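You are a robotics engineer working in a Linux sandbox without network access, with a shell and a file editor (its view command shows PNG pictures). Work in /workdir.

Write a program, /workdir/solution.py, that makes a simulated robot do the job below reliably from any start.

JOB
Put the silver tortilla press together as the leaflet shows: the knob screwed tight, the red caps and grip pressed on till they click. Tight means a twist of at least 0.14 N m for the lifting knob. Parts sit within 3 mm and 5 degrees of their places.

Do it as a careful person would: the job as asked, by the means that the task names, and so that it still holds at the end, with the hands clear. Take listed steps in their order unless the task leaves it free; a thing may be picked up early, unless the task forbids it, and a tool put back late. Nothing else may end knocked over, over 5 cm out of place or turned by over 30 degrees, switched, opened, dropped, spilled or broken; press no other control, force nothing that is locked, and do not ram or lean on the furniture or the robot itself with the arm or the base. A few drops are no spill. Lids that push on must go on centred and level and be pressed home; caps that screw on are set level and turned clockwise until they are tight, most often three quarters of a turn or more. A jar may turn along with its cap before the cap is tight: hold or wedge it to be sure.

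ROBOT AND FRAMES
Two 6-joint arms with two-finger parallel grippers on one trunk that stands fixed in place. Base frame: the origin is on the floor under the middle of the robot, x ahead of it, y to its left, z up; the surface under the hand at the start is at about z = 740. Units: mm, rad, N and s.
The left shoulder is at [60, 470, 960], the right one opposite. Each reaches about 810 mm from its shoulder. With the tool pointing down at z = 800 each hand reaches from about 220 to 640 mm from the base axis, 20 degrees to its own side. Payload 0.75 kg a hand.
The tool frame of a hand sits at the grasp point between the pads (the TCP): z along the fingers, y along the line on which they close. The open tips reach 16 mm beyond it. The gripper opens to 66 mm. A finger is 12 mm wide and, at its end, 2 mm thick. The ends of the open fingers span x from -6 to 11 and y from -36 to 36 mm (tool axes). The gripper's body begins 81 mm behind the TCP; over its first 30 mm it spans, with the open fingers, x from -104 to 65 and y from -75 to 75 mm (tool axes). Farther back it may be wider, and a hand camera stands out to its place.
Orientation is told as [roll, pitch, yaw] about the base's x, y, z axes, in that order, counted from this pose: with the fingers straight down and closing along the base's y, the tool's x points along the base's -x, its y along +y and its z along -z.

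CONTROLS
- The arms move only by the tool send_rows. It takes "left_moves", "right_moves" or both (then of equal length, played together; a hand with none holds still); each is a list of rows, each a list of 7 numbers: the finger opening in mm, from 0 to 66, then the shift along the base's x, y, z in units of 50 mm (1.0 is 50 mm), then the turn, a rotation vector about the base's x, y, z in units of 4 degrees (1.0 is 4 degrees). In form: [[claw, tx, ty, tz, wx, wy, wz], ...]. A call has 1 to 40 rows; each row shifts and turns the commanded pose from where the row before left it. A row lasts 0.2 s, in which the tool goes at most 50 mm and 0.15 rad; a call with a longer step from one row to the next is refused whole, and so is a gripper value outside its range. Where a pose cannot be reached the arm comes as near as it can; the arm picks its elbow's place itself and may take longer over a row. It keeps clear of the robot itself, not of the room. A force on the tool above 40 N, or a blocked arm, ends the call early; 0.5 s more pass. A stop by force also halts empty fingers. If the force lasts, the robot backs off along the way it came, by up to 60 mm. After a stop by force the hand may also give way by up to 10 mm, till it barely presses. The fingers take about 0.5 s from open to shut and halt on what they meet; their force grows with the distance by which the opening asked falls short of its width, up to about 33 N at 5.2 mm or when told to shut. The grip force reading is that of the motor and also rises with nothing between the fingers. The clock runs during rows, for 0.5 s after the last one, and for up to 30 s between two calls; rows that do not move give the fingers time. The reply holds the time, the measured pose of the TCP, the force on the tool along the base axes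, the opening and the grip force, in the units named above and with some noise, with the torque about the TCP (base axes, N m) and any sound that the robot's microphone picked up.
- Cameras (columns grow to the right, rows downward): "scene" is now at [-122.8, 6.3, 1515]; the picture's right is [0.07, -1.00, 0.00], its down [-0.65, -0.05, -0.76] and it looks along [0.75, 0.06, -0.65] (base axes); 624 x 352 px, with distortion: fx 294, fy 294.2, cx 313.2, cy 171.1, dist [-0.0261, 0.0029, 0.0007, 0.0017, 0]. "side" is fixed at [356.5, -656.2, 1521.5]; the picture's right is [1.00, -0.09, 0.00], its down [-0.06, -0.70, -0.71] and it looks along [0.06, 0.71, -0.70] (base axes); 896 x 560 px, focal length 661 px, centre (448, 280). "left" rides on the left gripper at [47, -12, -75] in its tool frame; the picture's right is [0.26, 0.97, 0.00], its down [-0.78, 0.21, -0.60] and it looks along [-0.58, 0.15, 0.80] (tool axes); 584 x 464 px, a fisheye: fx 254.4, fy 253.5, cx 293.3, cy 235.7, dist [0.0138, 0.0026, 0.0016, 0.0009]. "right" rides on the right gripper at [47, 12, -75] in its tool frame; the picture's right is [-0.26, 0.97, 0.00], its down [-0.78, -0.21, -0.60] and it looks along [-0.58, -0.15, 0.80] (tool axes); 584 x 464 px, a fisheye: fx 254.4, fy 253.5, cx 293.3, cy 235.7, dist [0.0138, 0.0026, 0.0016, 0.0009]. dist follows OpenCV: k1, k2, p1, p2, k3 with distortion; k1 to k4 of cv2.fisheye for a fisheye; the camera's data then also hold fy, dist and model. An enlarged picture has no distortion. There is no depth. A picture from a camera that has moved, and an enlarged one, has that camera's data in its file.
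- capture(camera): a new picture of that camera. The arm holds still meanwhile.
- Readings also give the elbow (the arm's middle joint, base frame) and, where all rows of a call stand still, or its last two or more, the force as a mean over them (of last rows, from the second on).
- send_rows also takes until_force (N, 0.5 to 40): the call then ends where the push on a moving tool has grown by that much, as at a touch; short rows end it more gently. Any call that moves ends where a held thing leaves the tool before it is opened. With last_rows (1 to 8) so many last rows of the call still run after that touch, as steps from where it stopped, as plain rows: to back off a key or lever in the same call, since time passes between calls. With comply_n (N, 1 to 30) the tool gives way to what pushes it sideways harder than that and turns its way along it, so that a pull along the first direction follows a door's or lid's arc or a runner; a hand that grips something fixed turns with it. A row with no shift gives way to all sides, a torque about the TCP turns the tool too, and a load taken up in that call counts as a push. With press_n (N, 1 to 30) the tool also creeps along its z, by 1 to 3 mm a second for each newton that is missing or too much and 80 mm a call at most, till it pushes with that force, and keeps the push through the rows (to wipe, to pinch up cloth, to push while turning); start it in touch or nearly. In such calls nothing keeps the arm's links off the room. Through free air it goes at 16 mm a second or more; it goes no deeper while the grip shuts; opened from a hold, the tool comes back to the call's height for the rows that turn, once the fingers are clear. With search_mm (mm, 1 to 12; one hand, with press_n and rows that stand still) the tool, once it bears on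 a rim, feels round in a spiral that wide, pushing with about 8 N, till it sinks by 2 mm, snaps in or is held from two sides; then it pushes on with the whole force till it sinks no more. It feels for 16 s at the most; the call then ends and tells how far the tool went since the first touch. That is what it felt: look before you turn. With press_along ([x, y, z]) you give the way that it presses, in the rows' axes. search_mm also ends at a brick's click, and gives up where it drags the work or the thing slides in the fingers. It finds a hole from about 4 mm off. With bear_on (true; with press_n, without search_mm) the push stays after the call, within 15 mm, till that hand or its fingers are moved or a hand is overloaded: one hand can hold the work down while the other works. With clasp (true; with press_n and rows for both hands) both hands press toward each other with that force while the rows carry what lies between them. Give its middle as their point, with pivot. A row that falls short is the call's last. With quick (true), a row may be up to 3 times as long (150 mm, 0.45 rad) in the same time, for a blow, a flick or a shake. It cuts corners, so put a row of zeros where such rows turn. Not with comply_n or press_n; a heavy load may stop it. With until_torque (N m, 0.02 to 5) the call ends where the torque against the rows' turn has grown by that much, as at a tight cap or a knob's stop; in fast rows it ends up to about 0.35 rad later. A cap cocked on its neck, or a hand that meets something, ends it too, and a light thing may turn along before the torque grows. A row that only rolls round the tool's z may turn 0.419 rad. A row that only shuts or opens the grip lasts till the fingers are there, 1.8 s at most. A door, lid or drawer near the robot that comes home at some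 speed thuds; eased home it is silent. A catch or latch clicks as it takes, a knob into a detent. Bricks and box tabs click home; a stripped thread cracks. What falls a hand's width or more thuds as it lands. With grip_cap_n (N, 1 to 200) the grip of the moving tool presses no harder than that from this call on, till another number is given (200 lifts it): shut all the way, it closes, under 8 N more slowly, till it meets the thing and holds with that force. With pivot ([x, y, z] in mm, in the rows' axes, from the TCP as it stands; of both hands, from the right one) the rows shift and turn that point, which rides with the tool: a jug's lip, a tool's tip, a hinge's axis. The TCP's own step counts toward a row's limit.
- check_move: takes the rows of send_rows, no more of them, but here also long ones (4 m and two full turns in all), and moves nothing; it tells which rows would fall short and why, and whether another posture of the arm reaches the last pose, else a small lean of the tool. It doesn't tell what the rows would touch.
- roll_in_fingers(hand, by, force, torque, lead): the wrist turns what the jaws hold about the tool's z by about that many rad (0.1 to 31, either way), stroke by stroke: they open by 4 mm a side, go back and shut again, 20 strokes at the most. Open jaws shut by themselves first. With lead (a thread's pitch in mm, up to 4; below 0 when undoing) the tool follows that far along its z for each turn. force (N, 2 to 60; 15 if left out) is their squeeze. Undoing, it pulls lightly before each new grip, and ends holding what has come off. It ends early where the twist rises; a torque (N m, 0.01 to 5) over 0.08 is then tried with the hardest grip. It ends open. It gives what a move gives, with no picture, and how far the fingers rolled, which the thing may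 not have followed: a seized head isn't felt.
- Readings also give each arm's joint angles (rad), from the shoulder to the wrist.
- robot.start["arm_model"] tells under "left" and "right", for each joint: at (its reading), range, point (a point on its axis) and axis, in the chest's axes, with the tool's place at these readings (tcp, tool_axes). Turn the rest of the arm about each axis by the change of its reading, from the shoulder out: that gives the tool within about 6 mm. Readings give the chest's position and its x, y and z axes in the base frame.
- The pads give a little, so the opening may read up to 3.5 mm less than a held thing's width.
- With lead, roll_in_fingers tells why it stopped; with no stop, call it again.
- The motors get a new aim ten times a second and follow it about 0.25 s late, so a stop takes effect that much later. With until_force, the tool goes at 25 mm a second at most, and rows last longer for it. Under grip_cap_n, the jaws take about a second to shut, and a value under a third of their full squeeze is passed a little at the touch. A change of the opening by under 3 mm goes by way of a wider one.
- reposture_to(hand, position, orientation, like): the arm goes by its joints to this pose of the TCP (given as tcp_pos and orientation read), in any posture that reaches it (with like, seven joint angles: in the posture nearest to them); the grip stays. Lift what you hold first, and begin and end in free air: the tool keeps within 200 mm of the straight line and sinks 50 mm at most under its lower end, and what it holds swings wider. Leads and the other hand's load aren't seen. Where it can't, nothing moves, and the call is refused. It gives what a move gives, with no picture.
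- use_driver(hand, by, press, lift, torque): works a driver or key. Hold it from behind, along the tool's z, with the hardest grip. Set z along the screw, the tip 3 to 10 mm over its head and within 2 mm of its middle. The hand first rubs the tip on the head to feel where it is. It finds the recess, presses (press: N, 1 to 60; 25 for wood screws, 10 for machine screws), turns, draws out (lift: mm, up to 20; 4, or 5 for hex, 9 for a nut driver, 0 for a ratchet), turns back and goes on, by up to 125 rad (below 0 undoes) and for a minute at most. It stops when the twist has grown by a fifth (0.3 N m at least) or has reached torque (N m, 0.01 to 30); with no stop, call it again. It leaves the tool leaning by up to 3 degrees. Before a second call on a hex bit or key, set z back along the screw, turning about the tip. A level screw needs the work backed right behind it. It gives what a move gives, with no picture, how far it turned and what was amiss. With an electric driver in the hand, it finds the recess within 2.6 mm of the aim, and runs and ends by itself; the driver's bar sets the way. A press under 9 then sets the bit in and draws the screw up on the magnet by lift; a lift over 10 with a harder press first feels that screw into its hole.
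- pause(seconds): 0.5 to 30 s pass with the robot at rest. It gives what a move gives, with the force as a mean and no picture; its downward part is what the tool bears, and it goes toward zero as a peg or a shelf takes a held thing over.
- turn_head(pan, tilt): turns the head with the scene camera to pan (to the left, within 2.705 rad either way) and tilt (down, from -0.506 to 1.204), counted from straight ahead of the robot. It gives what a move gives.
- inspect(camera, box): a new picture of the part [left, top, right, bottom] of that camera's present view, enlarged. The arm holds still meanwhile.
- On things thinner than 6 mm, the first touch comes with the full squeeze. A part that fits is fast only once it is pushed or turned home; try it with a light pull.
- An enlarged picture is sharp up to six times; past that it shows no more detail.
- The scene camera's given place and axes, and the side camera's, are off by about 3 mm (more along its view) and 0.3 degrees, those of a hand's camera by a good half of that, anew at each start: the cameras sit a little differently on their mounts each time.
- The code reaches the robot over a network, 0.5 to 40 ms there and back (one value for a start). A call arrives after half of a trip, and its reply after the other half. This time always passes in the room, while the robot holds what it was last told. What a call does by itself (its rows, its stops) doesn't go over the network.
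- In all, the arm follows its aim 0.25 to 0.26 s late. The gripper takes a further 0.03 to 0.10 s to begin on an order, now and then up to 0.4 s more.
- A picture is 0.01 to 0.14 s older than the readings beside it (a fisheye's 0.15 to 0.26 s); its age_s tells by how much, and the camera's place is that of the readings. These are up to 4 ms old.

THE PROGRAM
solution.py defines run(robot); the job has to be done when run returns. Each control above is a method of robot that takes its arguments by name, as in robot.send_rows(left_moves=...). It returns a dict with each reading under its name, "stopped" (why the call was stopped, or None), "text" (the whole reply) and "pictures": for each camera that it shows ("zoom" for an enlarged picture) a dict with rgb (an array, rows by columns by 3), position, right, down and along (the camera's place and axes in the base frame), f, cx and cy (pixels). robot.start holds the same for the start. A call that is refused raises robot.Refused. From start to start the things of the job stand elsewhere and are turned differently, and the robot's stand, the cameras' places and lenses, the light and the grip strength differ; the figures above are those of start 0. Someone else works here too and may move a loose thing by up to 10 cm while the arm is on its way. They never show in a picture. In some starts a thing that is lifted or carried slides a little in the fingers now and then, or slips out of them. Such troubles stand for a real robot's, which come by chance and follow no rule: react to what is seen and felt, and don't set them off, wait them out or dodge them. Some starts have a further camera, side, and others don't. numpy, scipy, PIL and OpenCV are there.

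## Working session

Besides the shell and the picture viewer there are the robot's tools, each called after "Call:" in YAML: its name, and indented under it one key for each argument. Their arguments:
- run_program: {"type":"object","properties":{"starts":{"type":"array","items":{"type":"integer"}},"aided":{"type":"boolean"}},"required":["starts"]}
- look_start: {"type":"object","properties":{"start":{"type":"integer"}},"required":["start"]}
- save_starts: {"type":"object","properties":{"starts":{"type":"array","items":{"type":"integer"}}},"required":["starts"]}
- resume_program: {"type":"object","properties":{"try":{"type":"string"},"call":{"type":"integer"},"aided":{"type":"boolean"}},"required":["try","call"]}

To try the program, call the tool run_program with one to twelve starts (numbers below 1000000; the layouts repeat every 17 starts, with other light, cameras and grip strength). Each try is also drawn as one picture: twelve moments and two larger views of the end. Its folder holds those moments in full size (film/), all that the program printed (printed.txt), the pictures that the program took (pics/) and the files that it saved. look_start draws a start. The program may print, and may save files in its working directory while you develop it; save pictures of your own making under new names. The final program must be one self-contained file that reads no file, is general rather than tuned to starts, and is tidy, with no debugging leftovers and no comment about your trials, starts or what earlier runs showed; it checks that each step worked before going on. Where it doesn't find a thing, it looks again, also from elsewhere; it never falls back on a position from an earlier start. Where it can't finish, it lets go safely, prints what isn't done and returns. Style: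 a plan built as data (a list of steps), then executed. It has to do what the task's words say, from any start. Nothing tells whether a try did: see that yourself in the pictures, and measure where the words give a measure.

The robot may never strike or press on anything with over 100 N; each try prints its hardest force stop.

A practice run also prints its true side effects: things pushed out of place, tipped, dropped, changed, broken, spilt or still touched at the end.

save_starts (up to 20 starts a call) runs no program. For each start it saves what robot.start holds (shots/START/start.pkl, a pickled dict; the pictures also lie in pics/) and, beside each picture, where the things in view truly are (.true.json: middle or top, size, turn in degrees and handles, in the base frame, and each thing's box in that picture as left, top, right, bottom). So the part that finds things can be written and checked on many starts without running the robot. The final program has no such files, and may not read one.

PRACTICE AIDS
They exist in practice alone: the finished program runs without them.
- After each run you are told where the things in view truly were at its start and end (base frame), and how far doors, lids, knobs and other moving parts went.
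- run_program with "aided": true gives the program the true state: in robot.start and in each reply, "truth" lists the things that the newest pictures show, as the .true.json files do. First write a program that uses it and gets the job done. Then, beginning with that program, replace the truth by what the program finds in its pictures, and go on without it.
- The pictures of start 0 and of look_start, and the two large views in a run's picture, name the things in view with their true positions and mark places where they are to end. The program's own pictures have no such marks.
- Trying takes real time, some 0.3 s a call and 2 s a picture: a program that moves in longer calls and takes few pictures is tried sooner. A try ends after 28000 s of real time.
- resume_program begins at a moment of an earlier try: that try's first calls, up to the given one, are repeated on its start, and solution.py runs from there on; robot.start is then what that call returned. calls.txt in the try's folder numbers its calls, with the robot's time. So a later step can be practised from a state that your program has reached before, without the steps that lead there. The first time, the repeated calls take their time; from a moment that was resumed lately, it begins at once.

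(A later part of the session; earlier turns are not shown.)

```bash
cd /workdir && cat src/k_room.py src/k_kinds.py src/k_parts.py
```

```text
def balls(xs, ys, zs, r):
    """Spheres (x, y, z, r) that fill a box."""
    def spread(a, b):
        return np.linspace(a + r, b - r, int(np.ceil((b - a - 2 * r) / (1.4 * r) + 0.9))) if b - a > 2 * r else [(a + b) / 2]
    return [(x, y, z, r) for x in spread(*xs) for y in spread(*ys) for z in spread(*zs)]


def as_spheres(points, r):
    return np.c_[points, np.full(len(points), r)]


def finger_balls():
    found = []
    for z, r in ((15.5, 1.5), (11, 2), (5, 2.7), (-2, 3.6), (-11, 4.8), (-22, 6.2), (-35, 7.8), (-50, 10), (-66, 12)):
        s = min((17 - z) / 67, 1)
        found += balls((-4.5 - 24.5 * s, 6 + 22 * s), (r + 5.7 * s,) * 2, (z, z), r)
    return np.array(found)


FINGER = finger_balls()
PALM = np.array(balls((-24, 34), (-77, 77), (-102, -76), 13) + balls((-112, -63), (-24, 24), (-142, -93), 12)
                + [(0, 0, z, 34) for z in (-130, -165, -200)] + [(-48, 0, -122, 18)]) + (0, 0, 0, 6)


class Thing(Frame):
    """A part of the job or a piece of the room, at its pose in the room, in a hand or on another part."""

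    def __init__(self, name, solid, T=np.eye(4), parent=None):
        super().__init__(T, parent=parent, solid=solid)
        self.name = name

    def attach(self, parent, T=None):
        if T is None:
            T = self.world if parent is None else inv(parent.world) @ self.world
        self.T, self.parent = pose(rot(rotvec(T[:3, :3])), T[:3, 3]), parent

    def rides_on(self, frame):
        return self.parent is frame or (isinstance(self.parent, Thing) and self.parent.rides_on(frame))


def gap_to(spheres, obstacles, enough=60.0):
    """The least distance between the spheres and the (inverse pose, solid) obstacles."""
    gap = enough
    for back, solid in obstacles:
        p = apply(back, spheres[:, :3])
        near = np.maximum(solid.low - p, p - solid.high).max(1) < gap + spheres[:, 3]
        if near.any():
            gap = min(gap, (-solid.depth(p[near]) - spheres[near, 3]).min())
    return gap


def gap_between(a, b):
    return (cdist(a[:, :3], b[:, :3]) - a[:, 3:] - b[:, 3]).min()


class Part(Thing):
    def __init__(self, kind):
        super().__init__(kind.name, kind.solid)
        self.kind, self.seat = kind, None
        self.found = self.seen_close = self.fast = False

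    @property
    def root(self):
        return self.parent.root if isinstance(self.parent, Part) else self

    @property
    def middle(self):
        return apply(self.world, self.solid.centre)

    def points(self, T=None):
        return apply(self.world if T is None else T, self.kind.points)


def shadow(*points):
    """The convex patch of the floor under the points."""
    return cv2.convexHull(np.vstack(points)[:, :2].astype(np.float32))


def below(spheres, height):
    """The middles of the spheres that reach below a height, or else of the lowest ones."""
    bottoms = spheres[:, 2] - spheres[:, 3]
    return spheres[bottoms < max(height, bottoms.min() + 10), :3]


def apart(zone, points):
    """The least distance of the points from a list of patches; negative within one."""
    return min([-cv2.pointPolygonTest(patch, (float(x), float(y)), True) for patch in zone for x, y, _ in points] + [1e3])


class Room:
    """Everything that the hands must keep clear of."""

    def __init__(self):
        self.table = Thing('table', block((0, 1200), (-1500, 1500), (600, TABLE)))
        trunk = Solid(300.0).box((-400, 192), (-900, 900), (600, 840)).box((-400, -10), (-250, 250), (840, 1800))
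        for y in (-470, 470):
            trunk.rod((60, y, 0), Z, (840, 1000), 70)
        self.fixed = [self.table, Thing('trunk', trunk.done())]
        self.board = Thing('board', BOARD)
        self.sockets = Thing('sockets', Solid(300.0), parent=self.board)
        for x in (-125, -65):
            self.sockets.solid.rod((x, -350, 0), Z, (BOARD_TOP, 796), 10.5)
        for y in (200, 300):
            self.sockets.solid.box((-92, -58), (y - 7, y + 7), (BOARD_TOP, 762))
        self.sockets.solid.rod((-124, 154, 0), Z, (BOARD_TOP, 772), 7).done()
        self.parts, self.drift, self.doubt, self.latched = [], np.zeros(3), 9.0, False

    def hear(self, sounds):
        """A part snaps as it goes home, and pops as it comes out again."""
        home, out = max(sounds.rfind('snap'), sounds.rfind('click')), sounds.rfind('pop')
        self.latched = self.latched if home == out else home > out

    def lay_out(self, T):
        """T: the middle of the board at floor level, y along its length. The rest of the bench is laid out by it."""
        self.board.T = T
        leaflet = Solid(300.0).prism((-205, 205), [(-180, TABLE), (-375, TABLE), (-375, 1040), (-345, 1040)], T=turn(90))
        self.fixed[2:] = [self.board, self.sockets] + [Thing(name, solid, np.eye(4), self.board) for name, solid in (
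            ('leaflet', leaflet.done()),
            ('wall', block((-800, 600), (585, 900), (0, 2000))), ('back wall', block((380, 900), (-2000, 900), (0, 2000))),
            ('jars', block((-158, -58), (-630, -460), (TABLE, 822))), ('boxes', block((-400, 200), (-1200, -615), (TABLE, 900))))]

    def shift(self, d):
        """Moves the board and all that stands loose to where the hands see them."""
        self.drift, self.doubt = self.drift + d, max(0.7 * self.doubt, 2.5)
        for thing in [self.board] + [p for p in self.parts if p.parent is None]:
            thing.T = shifted(thing.T, d)

    def obstacles(self, *without):
        """All but the given things and what rides on them."""
        return [(inv(t.world), t.solid) for t in self.fixed + [p for p in self.parts if p.found]
                if not any(t is w or t.rides_on(w) for w in without)]

    def riders(self, part):
        """(pose on the part, solid) of what rides on it."""
        return [(inv(part.world) @ p.world, p.solid) for p in self.parts if p.rides_on(part)]

    def holders(self, kind):
        """The poses in which the board's sockets and rests hold a part of this kind."""
        poses = {PIN: [pose(None, (x, -350, BOARD_TOP)) for x in (-125, -65)],
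                 LEVER: [pose(rot(Z * a), (-75, 266 - 94.5 * np.cos(a), 770)) for a in (np.pi, 0)]}
        return [self.board.T @ T for T in poses.get(kind, [])]

    def in_holder(self, kind, T):
        return any(norm(H[:3, 3] - T[:3, 3]) < 14 for H in self.holders(kind))

    def inward(self, p):
        """How far points lie within the board's edge."""
        return (vec(165, 390) - np.abs(apply(inv(self.board.T), p)[..., :2])).min(-1)

    def on_floor(self, p, radius=0.0):
        """The points of the board or the table under the given ones."""
        return p * (1, 1, 0) + np.where(self.inward(p) > -radius, BOARD_TOP, TABLE)[..., None] * Z

    def places(self, step):
        """A grid over the part of the bench where things of the job may lie."""
        p = apply(self.board.T, grid(X, Y, 570, step))
        x, y, _ = apply(inv(self.board.T), p).T
        return self.on_floor(p[(p[:, 0] > 190) & (x < 215) & (y < 540)])

    def standing(self, T):
        """The base's pose with its feet down, as seen from above the same."""
        flat = pose(rot(Z * np.arctan2(T[1, 0], T[0, 0])), T[:3, 3] * (1, 1, 0))
        z = self.on_floor(apply(flat, FEET), 7.0)[:, 2]
        slope = z @ FEET / (4 * 56 ** 2)
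        return shifted(flat @ pose(rot(np.cross(slope, Z))), z.mean() * Z)
PINCH = vec(0.7, 0, 11)


class Grasp:
    """The tool's pose on a part, with the pads pinching it at a point where it is so wide; a shallow one has a cost."""

    def __init__(self, point, approach, closing, width, slant, cost=0):
        R = tool_frame(approach, closing)
        self.T, self.width, self.slant, self.cost = pose(R, point - R @ PINCH), width, slant, cost


def lean(degrees, toward):
    return np.sin(np.radians(degrees)) * toward - np.cos(np.radians(degrees)) * Z


def flat_grasps(point, closing, width, slants, roll=0):
    """Pinches of two upright faces, the hand either way round."""
    R = rot(np.cross(Z, closing) * np.radians(roll))
    return [Grasp(point, R @ lean(a, np.cross(Z, closing)), k * R @ closing, width + abs(roll) / 5, a, abs(roll) / 7)
            for a in slants for k in (1, -1)]


def round_grasps(height, width, slants, cost=0):
    """Pinches of a round part; at slant 0 the fingers point along it, to the end that goes on first."""
    return [Grasp(height * Z, lean(a, X), Y, width, a, cost) for a in slants]


class Kind:
    """A sort of part: its shape, its weight, the score of a sure sighting, the tilts at which it rests, the turns
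    that leave it the same, its grasps, further grasps that only serve to slide it, and the piece of it that has a tone."""

    def __init__(self, name, solid, weight, score, tilts, turns, grasps, hauls=(), patch=None):
        self.name, self.solid, self.weight, self.score, self.tilts = name, solid, weight, score, tilts
        self.turns, self.grasps, self.hauls, self.patch = np.array(turns), grasps, hauls, patch or solid
        self.points = solid.edges[::len(solid.edges) // 90 + 1, :3]
        self.round = len(turns) > 2

    def stands(self, step, tilts=None):
        """Its resting poses about the origin, a step in degrees apart."""
        found = []
        for tilt in self.tilts if tilts is None else tilts:
            for yaw in [0] if self.round and tilt % 180 == 0 else np.arange(0, 360, step):
                R = rot(Z * np.radians(yaw)) @ rot(X * np.radians(tilt))
                x, y, _ = R @ self.solid.centre
                found.append(pose(R, (-x, -y, -(self.solid.edges[:, :3] @ R[2]).min())))
        return found


def both_ways(*angles):
    return [k * a for a in angles for k in ((1, -1) if a else (1,))]


LEANS, SLANTS = both_ways(0, 15, 30, 40, 50, 58), both_ways(0, 20, 40, 48, 60, 75, 90, 115, 135, 150, 180)
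SAME, ROUND = [turn(0)], [turn(a) for a in range(0, 360, 15)]
BASE = Kind('base', base_solid(), 16, 0.48, (0,), SAME, [],
            flat_grasps(vec(0, -FORK, 56), X, 48.4, LEANS) + flat_grasps(vec(0, FORK, 38), X, 48.4, LEANS))
LOWER = Kind('lower plate', lower_solid(), 1.2, 0.72, (0,), [turn(0), turn(180)], flat_grasps(vec(97, 0, 15), X, 12.1, LEANS))
UPPER = Kind('upper plate', upper_solid(), 6.4, 0.62, (0,), SAME, flat_grasps(vec(0, 12, 22), X, 11.6, LEANS),
             [g for roll in (0, 14, -14) for point, width in ((vec(0, 12, 27), 11.6), (vec(0, -58, 26), 11.6), (vec(0, 110, 13), 32))
              for g in flat_grasps(point, X, width, LEANS[3:], roll)])
LEVER = Kind('lever', lever_solid(), 0.9, 0.62, (-1.4,), [turn(0), pose(rot(Y * np.pi))],
             flat_grasps(vec(0, 35, -1), X, 13.8, LEANS)[1::2], flat_grasps(vec(0, 135, -1), X, 13.8, LEANS))
PIN = Kind('pin', pin_solid(), 0.3, 0.54, (83.3,), ROUND, round_grasps(74, 21.8, SLANTS[:-6]),
           patch=Solid(1.6, 'dark').rod((0, 0, 0), Z, (60, 80), 10.9).done())
CAP = Kind('cap', cap_solid(), 0.1, 0.66, (0, 90, 180), ROUND,
           round_grasps(13, 21.8, SLANTS[:-8]) + round_grasps(7, 21.8, SLANTS[-6:-1]) + round_grasps(17.5, 21.8, both_ways(45, 55), 6))
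GRIP = Kind('grip', grip_solid(), 0.3, 0.75, (0, 90), ROUND, round_grasps(50, 24, SLANTS[:-6]))
KNOB = Kind('knob', knob_solid(), 0.2, 0.58, (0, 69.5, 90, 180), ROUND,
            round_grasps(22.5, 29.6, SLANTS[:-6]) + round_grasps(17, 29.6, SLANTS[-6:-2]))
FEET = np.array([(x, y, 0.0) for x in (-56, 56) for y in (-56, 56)])
BOARD = Solid(12.0).box((-165, 165), (-390, 390), (TABLE, BOARD_TOP), 1.0, 0.3).done()
TABLE, BOARD_TOP = 740.0, 752.0
FORK, HINGE_Z, PIVOT_Z, DISC_Z = 110.0, 44.0, 80.0, 26.0
STUD = vec(-47.1, -35.1, 11.2)


def turn(degrees):
    return pose(rot(Z * np.radians(degrees)))


def base_solid():
    """Origin under the middle of the disc; the low fork lies along +y, the tall one along -y."""
    s = Solid(3.0).rod((0, 0, 0), Z, (16.5, DISC_Z), 86, 0.3)
    for end, height, gap in ((1, HINGE_Z, 16.3), (-1, PIVOT_Z, 8.3)):
        ear = (end * (FORK - 13), end * (FORK + 13))
        s.box((-24.2, 24.2), (end * 70, end * (FORK - 11)), (12, 24), 1.1, 0.3)
        s.box((-24.2, 24.2), ear, (12, height - 11), 1.1, 0.5)
        for k in (-1, 1):
            s.box((k * gap, k * 24.2), ear, (height - 14, height), 1.1, 0.5)
            s.rod((0, end * FORK, height), X, sorted((k * gap, k * 24.2)), 13, 1.1, 0.6)
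            s.ring(vec(k * 24.2, end * FORK, height), k * X, 5.8).ring(vec(k * gap, end * FORK, height), -k * X, 5.8)
            lug = [(80.6, 25), (80.6, 27.7), (83.6, 30.7), (85.6, 30.7), (85.6, 25)]
            s.prism((-12, 12), lug, 0.3, 0.4, turn(90 - 90 * end + 50 * k))
            s.turned((k * 56, end * 56, 0), Z, [(0, 9, 0.3, 1), (3, 9, 0, 1), (16.5, 8, 0, 0)])
    return s.done()


def lower_solid():
    """Origin under the middle of the disc; the tabs stand on the x axis."""
    s = Solid(3.0).rod((0, 0, 0), Z, (0, 5), 80, 0.4, 0.6)
    for k in (-1, 1):
        s.box((k * 70, k * 103.1), (-14, 14), (0, 5), 0.5, 0.4)
        s.box((k * 91, k * 103.1), (-14, 14), (4, 27.7), 2.4, 0.4)
    return s.done()


def upper_solid():
    """Origin under the middle of the disc; the rib runs along y to the knuckle."""
    s = Solid(3.0).turned((0, 0, 0), Z, [(0, 80, 0.8, 0.5), (6.6, 80, 2.3, 0.4)])
    s.prism((-5.8, 5.8), [(-74.1, 5.6), (-74.1, 30), (-65.5, 40), (35, 40), (71.7, 14), (71.7, 5.6)], 1, 0.6)
    s.box((-16.1, 16.1), (71, 105.4), (4.7, 15.2), 1.2, 0.5).rod((0, 110.4, 11.7), X, (-16, 16), 10.9, 0.5, 0.7)
    for k in (-1, 1):
        s.ring(vec(k * 16, 110.4, 11.7), k * X, 5.8)
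    s.rod(STUD * (1, 1, 0), Z, (5.6, STUD[2]), 11, 0.2, 1)
    return s.turned(STUD, Z, [(-1, 3, 0, 0), (10.9, 3, 0, 0.5), (11.9, 2, 0, 0.5)]).done()


def lever_solid():
    """Origin in the eye, whose hole runs along x; the bar runs along y to the tang."""
    s = Solid(6.0).box((-6.9, 6.9), (7, 164.5), (-6.9, 6.9), 1.0, 0.5)
    s.step = 3.0
    s.turned((0, 0, 0), Y, [(163.5, 5.5, 0, 0), (198.5, 5.5, 0, 0.5), (200, 4, 0, 0.5)])
    s.step = 1.2
    for k in (-1, 1):
        s.ring(vec(k * 8, 0, 0), k * X, 5.8).crease(vec(-5.5, 8.5, k * 6.9), vec(5.5, 8.5, k * 6.9), unit((0, 0.4, k)))
    return s.rod((0, 0, 0), X, (-8, 8), 10.9, 0.5, 0.7).done()


def pin_solid():
    """This and the other round parts have their origin at the end that goes on first, and z towards the other end."""
    s = Solid(1.6).turned((0, 0, 0), Z, [(0, 2.8, 0, 0.3), (1.5, 4, 0, 0.3), (61, 4, 0, 0)])
    return s.rod((0, 0, 0), Z, (60, 80), 10.9, 0.6, 0.2).done()


def cap_solid():
    return Solid(1.6, 'red').turned((0, 0, 0), Z, [(0, 10.9, 0.8, 0), (18, 10.9, 1.75, 0)]).done()


def grip_solid():
    return Solid(2.0, 'red').turned((0, 0, 0), Z, [(0, 11.75, 0.8, 0), (78, 12.25, 6, 0)]).done()


def knob_solid():
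    s = Solid(1.6, 'dark').rod((0, 0, 0), Z, (0, 16), 9, 0.5, 0)
    return s.turned((0, 0, 0), Z, [(15, 14.8, 1, 0), (27, 14.8, 2.7, 0)]).done()


def finger_solid(k):
    """The space that one finger of the shut hand hides, in the tool's frame."""
    corners = ((-6.5, 19, 4), (8, 19, 4), (-31, -50, 21), (27, -45, 21))
    s = Solid(20.0).hull([(x, k * ((17 - z) * 0.085 + y), z) for x, z, thick in corners for y in (-1.2, thick)])
    return s.box((-36, 30), (k * 4, k * 32), (-75, -48)).done()


def palm_solid():
    s = Solid(50.0).box((-26, 34), (-77, 77), (-104, -79)).box((-112, -20), (-25, 25), (-148, -97))
    return s.rod((0, 0, 0), Z, (-235, -100), 38).done()


def block(xs, ys, zs):
    return Solid(300.0).box(xs, ys, zs).done()
```

```bash
cd /workdir && cat src/k_plan.py src/k_arm.py
```

```text
HEAVY, LIFT_REACH, LAY_REACH = 3.0, 508.0, 545.0


class Hold:
    """A hand's grasp of a part at some pose: the part's turn under it, its cost and the room that the arm takes up."""

    def __init__(self, hand, grasp, turn, opening, cost, spheres):
        self.hand, self.grasp, self.turn, self.opening = hand, grasp, turn, opening
        self.T, self.cost, self.spheres = turn @ grasp.T, cost, spheres
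        self.drag = self.helper = None


def cheapest(options):
    return min(options, key=lambda option: option.cost, default=None)


def strain(hand, poses, postures):
    """How awkward the poses are for the arm and for its camera."""
    q, stretch = np.array(postures), max(hand.chain.stretch(T) for T in poses)
    return ((max(0, stretch - 555) / 30) ** 2 + 6 * max(0, 0.55 - q[:, 4].min()) + 3 * max(0, np.abs(q[:, [3, 5]]).max() - 2.5)
            + 0.1 * abs(q[0, 3]) + 0.03 * abs(q[0, 5]) + 2 * max(0, poses[0][2, :3] @ hand.mount[:3, 2] + 0.35))


def best_hold(hand, grasp, kind, T, way, obstacles, play=22.0, roll=0.15, reach=LIFT_REACH, spare=1.0, skew=0):
    """The best turn of a grasp on a part at T, for the hand to come in and to move on by the way; or None.

    skew: the fingers come in turned by so many degrees, and turn the part as they shut."""
    options, best, opening = [], None, min(66.0, grasp.width + play)
    pinch = pose(None, apply(grasp.T, PINCH))
    turns = np.array([pinch @ turn(a) @ inv(pinch) for a in (skew, -skew)]) if skew else kind.turns
    tools = T @ turns @ grasp.T
    for i in np.flatnonzero((tools[:, 2, 2] < -0.2) & (np.abs(tools[:, 2, 1]) < roll)):
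        poses = [tools[i], back(tools[i], 50), shifted(tools[i], way)]
        burden = hand.chain.leverage(tools[i]) * (kind.weight > HEAVY)
        if burden < reach and hand.chain.stretch(tools[i]) < 615:
            postures = [hand.posture(A, spare) for A in poses]
            if all(q is not None for q in postures) and np.ptp(postures, axis=0).max() < 1.2:
                options.append((strain(hand, poses, postures) + grasp.cost + max(0, burden - 490) / 8 * (reach < np.inf), i, postures))
    for cost, i, postures in sorted(options, key=lambda option: option[0]):
        if best is not None and cost + 0.35 > best.cost:
            break
        spheres = [hand.spheres(postures[0], opening)]
        gap = gap_to(spheres[0], obstacles, 6.0)
        if gap > 0.5:
            spheres += [hand.spheres(q, opening) for q in postures[1:]]
            gap = gap_to(np.vstack(spheres[1:]), obstacles, gap)
        if gap > 0.5:
            spheres = np.vstack(spheres)
            cost += 2 / (gap + 1) + (14 - gap_to(spheres[spheres[:, 3] > 14], obstacles, 14.0)) / 7
            if best is None or cost < best.cost:
                best = Hold(hand, grasp, turns[i], opening, cost, spheres)
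    return best


def all_holds(hands, grasps, kind, T, way, obstacles, **options):
    """The possible holds by their (hand, grasp)."""
    found = {(hand, grasp): best_hold(hand, grasp, kind, T, way, obstacles, **options) for hand in hands for grasp in grasps}
    return {key: hold for key, hold in found.items() if hold is not None}


def unrolled(kind, T):
    """The same pose of a lying round part, rolled about its axis so that its y axis is level."""
    if not kind.round or abs(T[2, 2]) > 0.9:
        return T
    return pose(tool_frame(T[:3, 2], np.cross(Z, T[:3, 2])), T[:3, 3])


def lift_of(part):
    """How far a part is raised when it is picked up: a standing pin has to clear its socket."""
    return Z * (70 if part.kind is PIN and part.world[2, 2] > 0.9 else 45)


def drags(hand, part, obstacles):
    """Poses to which a part can be slid, straight and towards the hand's side, shortest first; each with its test."""
    T, beside = part.world, [o for o in obstacles if o[1] is not part.solid]
    toward = unit((hand.chain.shoulder - T[:3, 3]) * (1, 1, 0))
    up = Z * (9 + max(0, hand.room.on_floor(part.middle)[2] - part.points()[:, 2].min()))
    moves = [(far + 0.4 * abs(swerve) + abs(yaw), far, swerve, yaw) for far in range(30, 320, 20)
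             for swerve in both_ways(0, 17, 35, 52, 70) for yaw in both_ways(0, 25, 50)]

    def test(end, steps):
        return cache(lambda: all(gap_to(as_spheres(part.points(between(T, end, s)) + up, 7 * min(1, 2 * s)), beside, 1.0) > 0
                                 for s in np.linspace(1, 0, steps, endpoint=False)))

    ends = [(cost / 150, shifted(pose(rot(Z * np.radians(yaw)) @ T[:3, :3], T[:3, 3]), far * turn(swerve)[:3, :3] @ toward), far)
            for cost, far, swerve, yaw in sorted(moves)]
    return [(cost, end, test(end, far // 20 + 2)) for cost, end, far in ends]


def picks_of(hands, part, obstacles):
    """The holds by which a part can be lifted; a heavy one that lies far out is first dragged nearer."""
    kind, T, way = part.kind, unrolled(part.kind, part.world), lift_of(part)
    part.attach(part.parent, T if part.parent is None else part.T)
    found = all_holds(hands, kind.grasps, kind, T, way, obstacles, reach=np.inf)
    if kind.weight < HEAVY:
        return found or all_holds(hands, kind.grasps, kind, T, way, obstacles, play=11.0, spare=0.4)
    beside = [o for o in obstacles if o[1] is not part.solid]
    options = {hand: drags(hand, part, obstacles) for hand in {hand for hand, _ in found}}
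    for (hand, grasp), hold in list(found.items()):
        if hand.chain.leverage(T @ hold.T) <= LIFT_REACH:
            hold.cost += max(0, hand.chain.leverage(T @ hold.T) - 490) / 8
        else:
            for cost, end, free in options[hand]:
                if hand.chain.leverage(end @ hold.T) < LIFT_REACH - 15 and free() \
                        and all(best_hold(hand, grasp, kind, between(T, end, s), way, beside, reach=np.inf) for s in (1, 0.5)):
                    hold.cost, hold.drag = hold.cost + 1 + cost, end
                    break
            else:
                del found[hand, grasp]
    return found


def slides_of(hands, part, obstacles):
    """Holds that cannot lift a part but slide it to where it can be grasped well."""
    kind, T, room = part.kind, part.world, hands[0].room
    beside = [o for o in obstacles if o[1] is not part.solid]

    def slides(hand, holds, reach):
        for cost, end, free in drags(hand, part, obstacles) if holds else []:
            if room.inward(end[:3, 3]) > 30 and min(hand.chain.stretch(end @ g.T) for g in kind.grasps) < 555 and free() \
                    and all_holds([hand], kind.grasps, kind, end, lift_of(part), beside + [(inv(end), kind.solid)], reach=reach):
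                found = {key: hold for key, hold in holds.items() if best_hold(*key, kind, end, 0 * Z, beside, roll=0.3, reach=np.inf)}
                for hold in found.values():
                    hold.cost, hold.drag = hold.cost + cost, end
                if found:
                    return found
        return {}

    for skew in (0, 14, 26):
        holds = {hand: all_holds([hand], kind.hauls, kind, T, 0 * Z, obstacles, play=22 + skew / 2, roll=0.3, reach=np.inf,
                                 spare=0.5, skew=skew) for hand in hands}
        for reach in (LIFT_REACH + 20, np.inf):
            found = {key: hold for hand in hands for key, hold in slides(hand, holds[hand], reach).items()}
            if found:
                return found
    return {}


def outside(zone, kind, T, margin=8.0):
    """Whether a part at T leaves the zone free; hands reach over low parts, but not over a standing grip."""
    points = apply(T, kind.points)
    return apart(zone, points[::3]) > margin + 85 * (points[:, 2].max() > 810)


def rests(room, part, hands, zone, count):
    """Free resting poses for a part outside a zone, at so many places that lie well for all of the hands."""
    kind, obstacles, found, taken = part.kind, room.obstacles(part), [], []
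    places = room.places(20.0)
    cost = sum((np.linalg.norm((places - h.chain.shoulder)[:, :2], axis=1) - 400) ** 2 for h in hands) \
        + 30 * np.linalg.norm(places - part.middle, axis=1)
    ring = as_spheres(np.zeros((1, 3)), 17 if kind.solid.radius > 60 else 30)
    for place in places[np.argsort(cost)]:
        if all(norm(place - other) > 55 for other in taken) and apart(zone, [place]) > 15 \
                and gap_to(ring + (*(place + Z * (ring[0, 3] + 1)), 0), obstacles, 1.0) > 0:
            for stand in kind.stands(30, [tilt for tilt in kind.tilts if tilt < 180 or part.world[2, 2] < -0.9]):
                T = unrolled(kind, shifted(stand, place))
                points = part.points(T) * (1, 1, 0) + Z * (place[2] + ring[0, 3] + 1)
                if (place[2] == TABLE or room.inward(points).min() > 14) and outside(zone, kind, T, 24) \
                        and gap_to(as_spheres(points, ring[0, 3]), obstacles, 1.0) > 0:
                    found.append(T)
                    taken = [p for p in taken if p is not place] + [place]
            if len(taken) == count:
                break
    return found


def next_hop(room, part, picks, goals, zone):
    """The pick, the resting pose and the hold there that bring a part nearest to being picked by one of the goal holds.

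    Its last rest lies outside the zone. Without goals, any rest outside the zone will do."""
    kind, obstacles = part.kind, room.obstacles(part, *(h.tool for hand, _ in picks for h in (hand, hand.other)))
    first = cheapest(picks.values()).hand
    both = (first, first.other)
    places = [T for hands in (both[:1], both[1:], both) for T in rests(room, part, hands, zone, 4 * len(hands))]
    last = len(places)

    @cache
    def hold(i, key):
        return best_hold(*key, kind, places[i], 45 * Z, obstacles + [(inv(places[i]), kind.solid)])

    def toll(i):
        """Lying round parts may roll."""
        return 4 * (kind.round and abs(places[i][2, 2]) < 0.9) + norm(places[i][:3, 3] - part.middle) / 600

    value = {key: goal.cost for key, goal in goals.items()}
    for level in range(3):
        onward = {i: [hold(i, key).cost + value[key] for key in value if hold(i, key)] if goals else [0]
                  for i in range(len(places) if level else last)}
        onward = {i: min(costs) + toll(i) for i, costs in onward.items() if costs}
        ways = [(picks[key].cost + hold(i, key).cost + cost, i, key) for i, cost in onward.items() for key in picks if hold(i, key)]
        if ways:
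            _, i, key = min(ways, key=lambda way: way[0])
            return picks[key], places[i], hold(i, key)
        for key in [(hand, grasp) for hand in both for grasp in kind.grasps if (hand, grasp) not in value]:
            costs = [hold(i, key).cost + cost + 3 for i, cost in onward.items() if hold(i, key)]
            value.update({key: min(costs)} if costs else {})
        places += rests(room, part, both, [], 5) if zone and level == 0 else []


class Seat:
    """Where a part belongs, as a pose on the part of another seat, with z pointing the way out.

    play: how far the seated part can shift and turn about its tip. mouth: how far out it first meets the other part.
    hover: from how far out it comes in. slants: those of the grasps that can put it there, each with a cost.
    backed: the grasps with which the other hand can hold the part that it goes on.
    spot and views: what the other hand's camera watches, and from where."""

    def __init__(self, kind, on, T, play, hover, mouth, slants=None, tip=(0, 0, 0), backed=(), spot=None, views=(Z,)):
        self.kind, self.on, self.T, self.play, self.tip = kind, on, T, play, np.array(tip, float)
        self.hover, self.mouth, self.backed, self.views = hover, mouth, backed, np.array(views)
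        self.grasps = {g: slants[g.slant] if slants else 0 for g in kind.grasps if not g.cost and (not slants or g.slant in slants)}
        self.on_base = T if on is None else on.on_base @ T
        self.spot = apply(self.on_base, self.tip + mouth * Z) if spot is None else np.array(spot, float)


def pin_seat(y, z):
    return Seat(PIN, BASE_SEAT, pose(rot(Y * -np.pi / 2), (35.8, y, z)), (1.5, 1.5, 3, 0.03, 0.03, 0), 80, 60, {-48: 4, -60: 0.7, -75: 0},
                views=[vec(-0.2, k, 0.9) for k in (1, -1)])


def cap_seat(pin):
    return Seat(CAP, pin, pose(rot(X * np.pi), 11.3 * Z), (0.5, 0.5, 3, 0.01, 0.01, 0), 36, 11.5, {a: max(abs(a) - 40, 0) / 8 for a in SLANTS[:7]},
                backed=PIN.grasps[:11])


BASE_SEAT = Seat(BASE, None, np.eye(4), None, 0, 0)
LOWER_SEAT = Seat(LOWER, BASE_SEAT, pose(None, DISC_Z * Z), (1.5, 1.5, 0.4, 0.004, 0.004, 0.05), 55, 5, spot=(0, 0, 30))
UPPER_SEAT = Seat(UPPER, BASE_SEAT, pose(None, (0, -0.4, 31.6)), (1, 1.4, 0.6, 0.005, 0.005, 0.03), 58, 24,
                  tip=(0, 110.4, 11.7), views=[vec(k * 0.4, 0.4, 1) for k in (1, -1)])
HINGE_PIN = pin_seat(FORK, HINGE_Z)
HINGE_CAP = cap_seat(HINGE_PIN)
KNOB_SEAT = Seat(KNOB, UPPER_SEAT, pose(None, STUD), (0.5, 0.5, 4, 0.01, 0.01, 0), 34, 11.9, {0: 0})
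LEVER_SEAT = Seat(LEVER, BASE_SEAT, pose(rot(X * -0.01), (0, -FORK, PIVOT_Z)), (0.4, 2, 0.3, 0.008, 0.02, 0.03), 55, 24,
                  views=[vec(k * 0.7, -0.1, 1) for k in (1, -1)])
PIVOT_PIN = pin_seat(-FORK, PIVOT_Z)
PIVOT_CAP = cap_seat(PIVOT_PIN)
GRIP_SEAT = Seat(GRIP, LEVER_SEAT, pose(rot(X * -np.pi / 2), 164.5 * Y), (0.5, 0.5, 3, 0.01, 0.01, 0), 55, 35.5,
                 backed=[g for y in (115, 80) for g in flat_grasps(vec(0, y, -1), X, 13.8, LEANS)[::2]])
SEATS = [BASE_SEAT, LOWER_SEAT, UPPER_SEAT, HINGE_PIN, HINGE_CAP, KNOB_SEAT, LEVER_SEAT, PIVOT_PIN, PIVOT_CAP, GRIP_SEAT]


def seat_holds(hands, seat, base, obstacles, spare=1.0):
    """The holds that put a part into its seat when the base stands at that pose, the press built up to there."""
    obstacles = obstacles + [(inv(base @ s.on_base), s.kind.solid) for s in SEATS[:SEATS.index(seat) + 1]]
    T, options = base @ seat.on_base, dict(play=15.0, roll=0.9, reach=LAY_REACH + 15 * (1 - spare), spare=spare)
    found = all_holds(hands, seat.grasps, seat.kind, T, seat.hover * T[:3, 2], obstacles, **options)
    for hold in found.values():
        hold.cost += seat.grasps[hold.grasp]
    if seat.backed and found:
        others, T = {hand.other for hand, _ in found}, base @ seat.on.on_base
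        helpers = all_holds(others, seat.backed, seat.on.kind, T, 0 * Z, obstacles, **options)
        for key, hold in list(found.items()):
            hold.helper = next((h for h in sorted(helpers.values(), key=lambda h: h.cost)
                                if h.hand is not hold.hand and gap_between(h.spheres, hold.spheres) > 22), None)
            if hold.helper is None:
                del found[key]
            else:
                hold.cost += hold.helper.cost
    return found


def lookout(hand, point, sides, busy, nearest=85):
    """A free pose from which the hand's camera sees a point, from one of the sides and past the busy spheres; or None."""
    obstacles, options, best = hand.room.obstacles(hand.tool, hand.other.tool), [], (np.inf, None)
    for side in (rot(Z * a) @ X for a in np.arange(18) * np.pi / 9):
        for R in (tool_frame(lean(tilt, side), np.cross(Z, side)) @ rot(Z * k * np.pi / 2) for tilt in (15, 35, 55) for k in range(4)):
            for distance in nearest + vec(0, 45, 90):
                T = pose(R, point - distance * R[:, 2])
                eye = apply(T, hand.mount[:3, 3])
                options.append((3 * (1 - (unit(sides) @ unit(eye - point)).max()) + distance / 200, T, eye))
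    for cost, T, eye in sorted(options, key=lambda option: option[0]):
        q = hand.posture(T, 1.0) if cost < best[0] else None
        sight = np.c_[np.linspace(eye, point + 40 * unit(eye - point), 10), np.linspace(0, 10, 10)]
        if q is not None and gap_between(sight, busy) > 0:
            spheres, cost = hand.spheres(q, 66), cost + 0.3 * strain(hand, [T], [q])
            if cost < best[0] and gap_between(spheres, busy) > 40 and gap_to(spheres, obstacles) > 25:
                best = cost, T
    return best[1]
STIFFNESS = vec(150, 140, 200, 45, 100, 11) * 1e3
BAND = vec(2.5, 18.5, 5.5, 1.5, 2, 1) * 1e-3


class Arm:
    """One arm: keeps the commanded pose, and leads each joint by its friction and by what the tool is to
    exert: a force (N) and a torque about the vertical (wring, N mm)."""

    def __init__(self, robot, side, reply):
        self.robot, self.side, self.chain = robot, side, Chain(side)
        self.claw, self.trim = 66.0, np.zeros(6)
        self.exert, self.wring = np.zeros(3), 0.0
        self.read(reply)
        self.resync()

    def rest(self, q=None):
        """Takes note that the robot aims at the posture, or else about where the arm is, as it does after a stop."""
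        self.aim, self.lead, self.heading = (self.q if q is None else q) + self.trim, -self.trim, np.zeros(6)
        self.adrift = q is None

    def band(self, q):
        """How far each joint trails its aim for friction; the shoulder's grows with its load."""
        load = 3.8e-5 * (self.chain.leverage(self.chain.forward(q)) - 450) + 5e-4 * max(self.exert[2], 0)
        return BAND + vec(0, load, 0, 0, 0, 0)

    def read(self, reply):
        s = self.side
        self.reply = reply
        self.T = pose(Rotation.from_euler('xyz', reply[s + '_orientation']).as_matrix() @ DOWN, reply[s + '_tcp_pos'])
        self.q = np.delete(reply[s + '_joint angles'], 2)
        self.twist = -float(self.T[:3, 2] @ reply[s + '_wrist_torque'])
        self.width = reply[s + '_gripper_width']

    def rows(self, aims):
        """The rows that take the command through the aims."""
        rows, T = [], self.chain.forward(self.aim + self.lead)
        for q in aims:
            self.aim, self.lead = q, np.r_[self.exert, self.wring * Z] @ self.chain.jacobian(q) / STIFFNESS
            N = self.chain.forward(q + self.lead)
            d, w = N[:3, 3] - T[:3, 3], rotvec(N[:3, :3] @ T[:3, :3].T)
            rolls = norm(d) < 0.01 and norm(np.cross(w, N[:3, 2])) < 1e-5
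            n = int(max(1, np.ceil(norm(d) / 49), np.ceil(norm(w) / (0.41 if rolls else 0.147))))
            rows += [[float(self.claw), *(d / n / 50).tolist(), *(np.degrees(w) / n / 4).tolist()]] * n
            T = N
        return rows

    def send(self, rows, **options):
        self.read(self.robot.send_rows(**{self.side + '_moves': rows}, **options))
        return self.reply

    def follow(self, path, still=0, touching=False, **options):
        """Plays a path of postures, one a row; tells whether it ran to its end."""
        if self.adrift and not touching:
            self.resync()
        turned_at, heading, aims = self.q.copy(), self.heading.copy(), []
        q, aim, band = self.q, self.aim, self.band(path[-1])
        for p in path:
            moves = np.abs(p - q) > 0.9e-3
            turned_at = np.where(moves & (np.sign(p - q) != heading), q, turned_at)
            heading = np.where(moves, np.sign(p - q), heading)
            aim = np.where(moves, p + band * heading + self.trim, aim)
            q = np.where(moves, p, q)
            aims.append(aim)
        if not self.play(aims + aims[-1:] * still, **options):
            return False
        if not touching:
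            moved = (self.q - turned_at) * heading > 2.2e-3
            lag = aim - self.trim - self.q
            self.trim = np.clip(self.trim + lag - np.where(moved, band * heading, np.clip(lag, -band, band)), -0.06, 0.06)
            heading = np.where(moved | (heading == self.heading), heading, 0)
        self.heading = heading
        return True

    def play(self, aims, **options):
        rows = self.rows(aims)
        for i in range(0, len(rows), 40):
            reply = self.send(rows[i:i + 40], **options)
            if reply['stopped'] or 'out of reach' in reply['text']:
                self.rest() if reply['stopped'] else self.resync()
                return False
        return True

    def resync(self):
        """Sets the commanded pose to the measured one."""
        s, now, q = self.side, self.reply, self.chain.near(self.T, self.q)
        with suppress(self.robot.Refused):
            self.read(self.robot.reposture_to(hand=s, position=now[s + '_tcp_pos'], orientation=now[s + '_orientation'],
                                              like=now[s + '_joint angles']))
        self.rest(q)

    def line(self, T, step=30.0, turn=0.12, start=None):
        """Postures along the straight way to a pose, or None where the arm cannot follow it."""
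        q = self.q if start is None else start
        A = self.chain.forward(q)
        d, w = T[:3, 3] - A[:3, 3], rotvec(T[:3, :3] @ A[:3, :3].T)
        n, path = int(max(1, np.ceil(norm(d) / step), np.ceil(norm(w) / turn))), []
        for k in range(1, n + 1):
            q = self.chain.near(between(A, T, k / n), q)
            if q is None:
                return None
            path.append(q)
        return path

    def sweep(self, postures, step=42.0, turn=0.135):
        """Postures along the way by the joints through the given ones, eased at both ends."""
        knots = [self.q] + list(postures)
        fine = np.vstack([self.q] + [np.linspace(a, b, 13)[1:] for a, b in zip(knots, knots[1:])])
        poses = [self.chain.forward(q) for q in fine]
        cost = [max(norm(b[:3, 3] - a[:3, 3]) / step, norm(rotvec(b[:3, :3] @ a[:3, :3].T)) / turn,
                    np.abs(p - q).max() / 0.25, 1e-6) for a, b, p, q in zip(poses, poses[1:], fine, fine[1:])]
        s = np.r_[0, np.cumsum(cost)]
        speed = np.r_[0.45, np.ones(max(0, int(np.ceil(s[-1] - 0.9)))), 0.45]
        at = np.cumsum(speed) / speed.sum() * s[-1]
        return list(np.column_stack([np.interp(at, s, fine[:, j]) for j in range(6)]))

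    def settle(self, q, within=1.0, point=(0, 0, 0), tries=4):
        """Corrects the posture till a point of the tool is read within so many mm of its place.

        Small errors are made up without the shoulder, which has the most friction."""
        for _ in range(tries):
            J = self.chain.jacobian(q)
            J = np.vstack([J[:3] + np.cross(J[3:].T, self.T[:3, :3] @ point).T, 45 * J[3:]])
            e = J @ (q - self.q)
            if norm(e) < 1.2 * within:
                break
            step = q - self.q
            if abs(step[1]) < 0.008:
                J[:, 1] = 0
                step = np.linalg.solve(J.T @ J + 150 * np.eye(6), J.T @ e)
            if not self.follow([self.q + 0.85 * step], still=1):
                break

    def roll(self, angle, step, **options):
        """Turns the last joint alone, clockwise as seen along the tool, to the angle."""
        goal = np.r_[self.aim[:5], self.chain.sign * angle]
        return self.play(np.linspace(self.aim, goal, int(norm(goal - self.aim) / step) + 2)[1:], **options)

    def relax(self):
        """Stops pushing on whatever is touched."""
        self.exert, self.wring = np.zeros(3), 0.0
        self.play([self.q + self.trim] * 2)
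        self.heading = np.zeros(6)

    def grip(self, claw, **options):
        self.claw = claw
        if self.send([[float(claw), 0, 0, 0, 0, 0, 0]], **options)['stopped']:
            self.rest()
```

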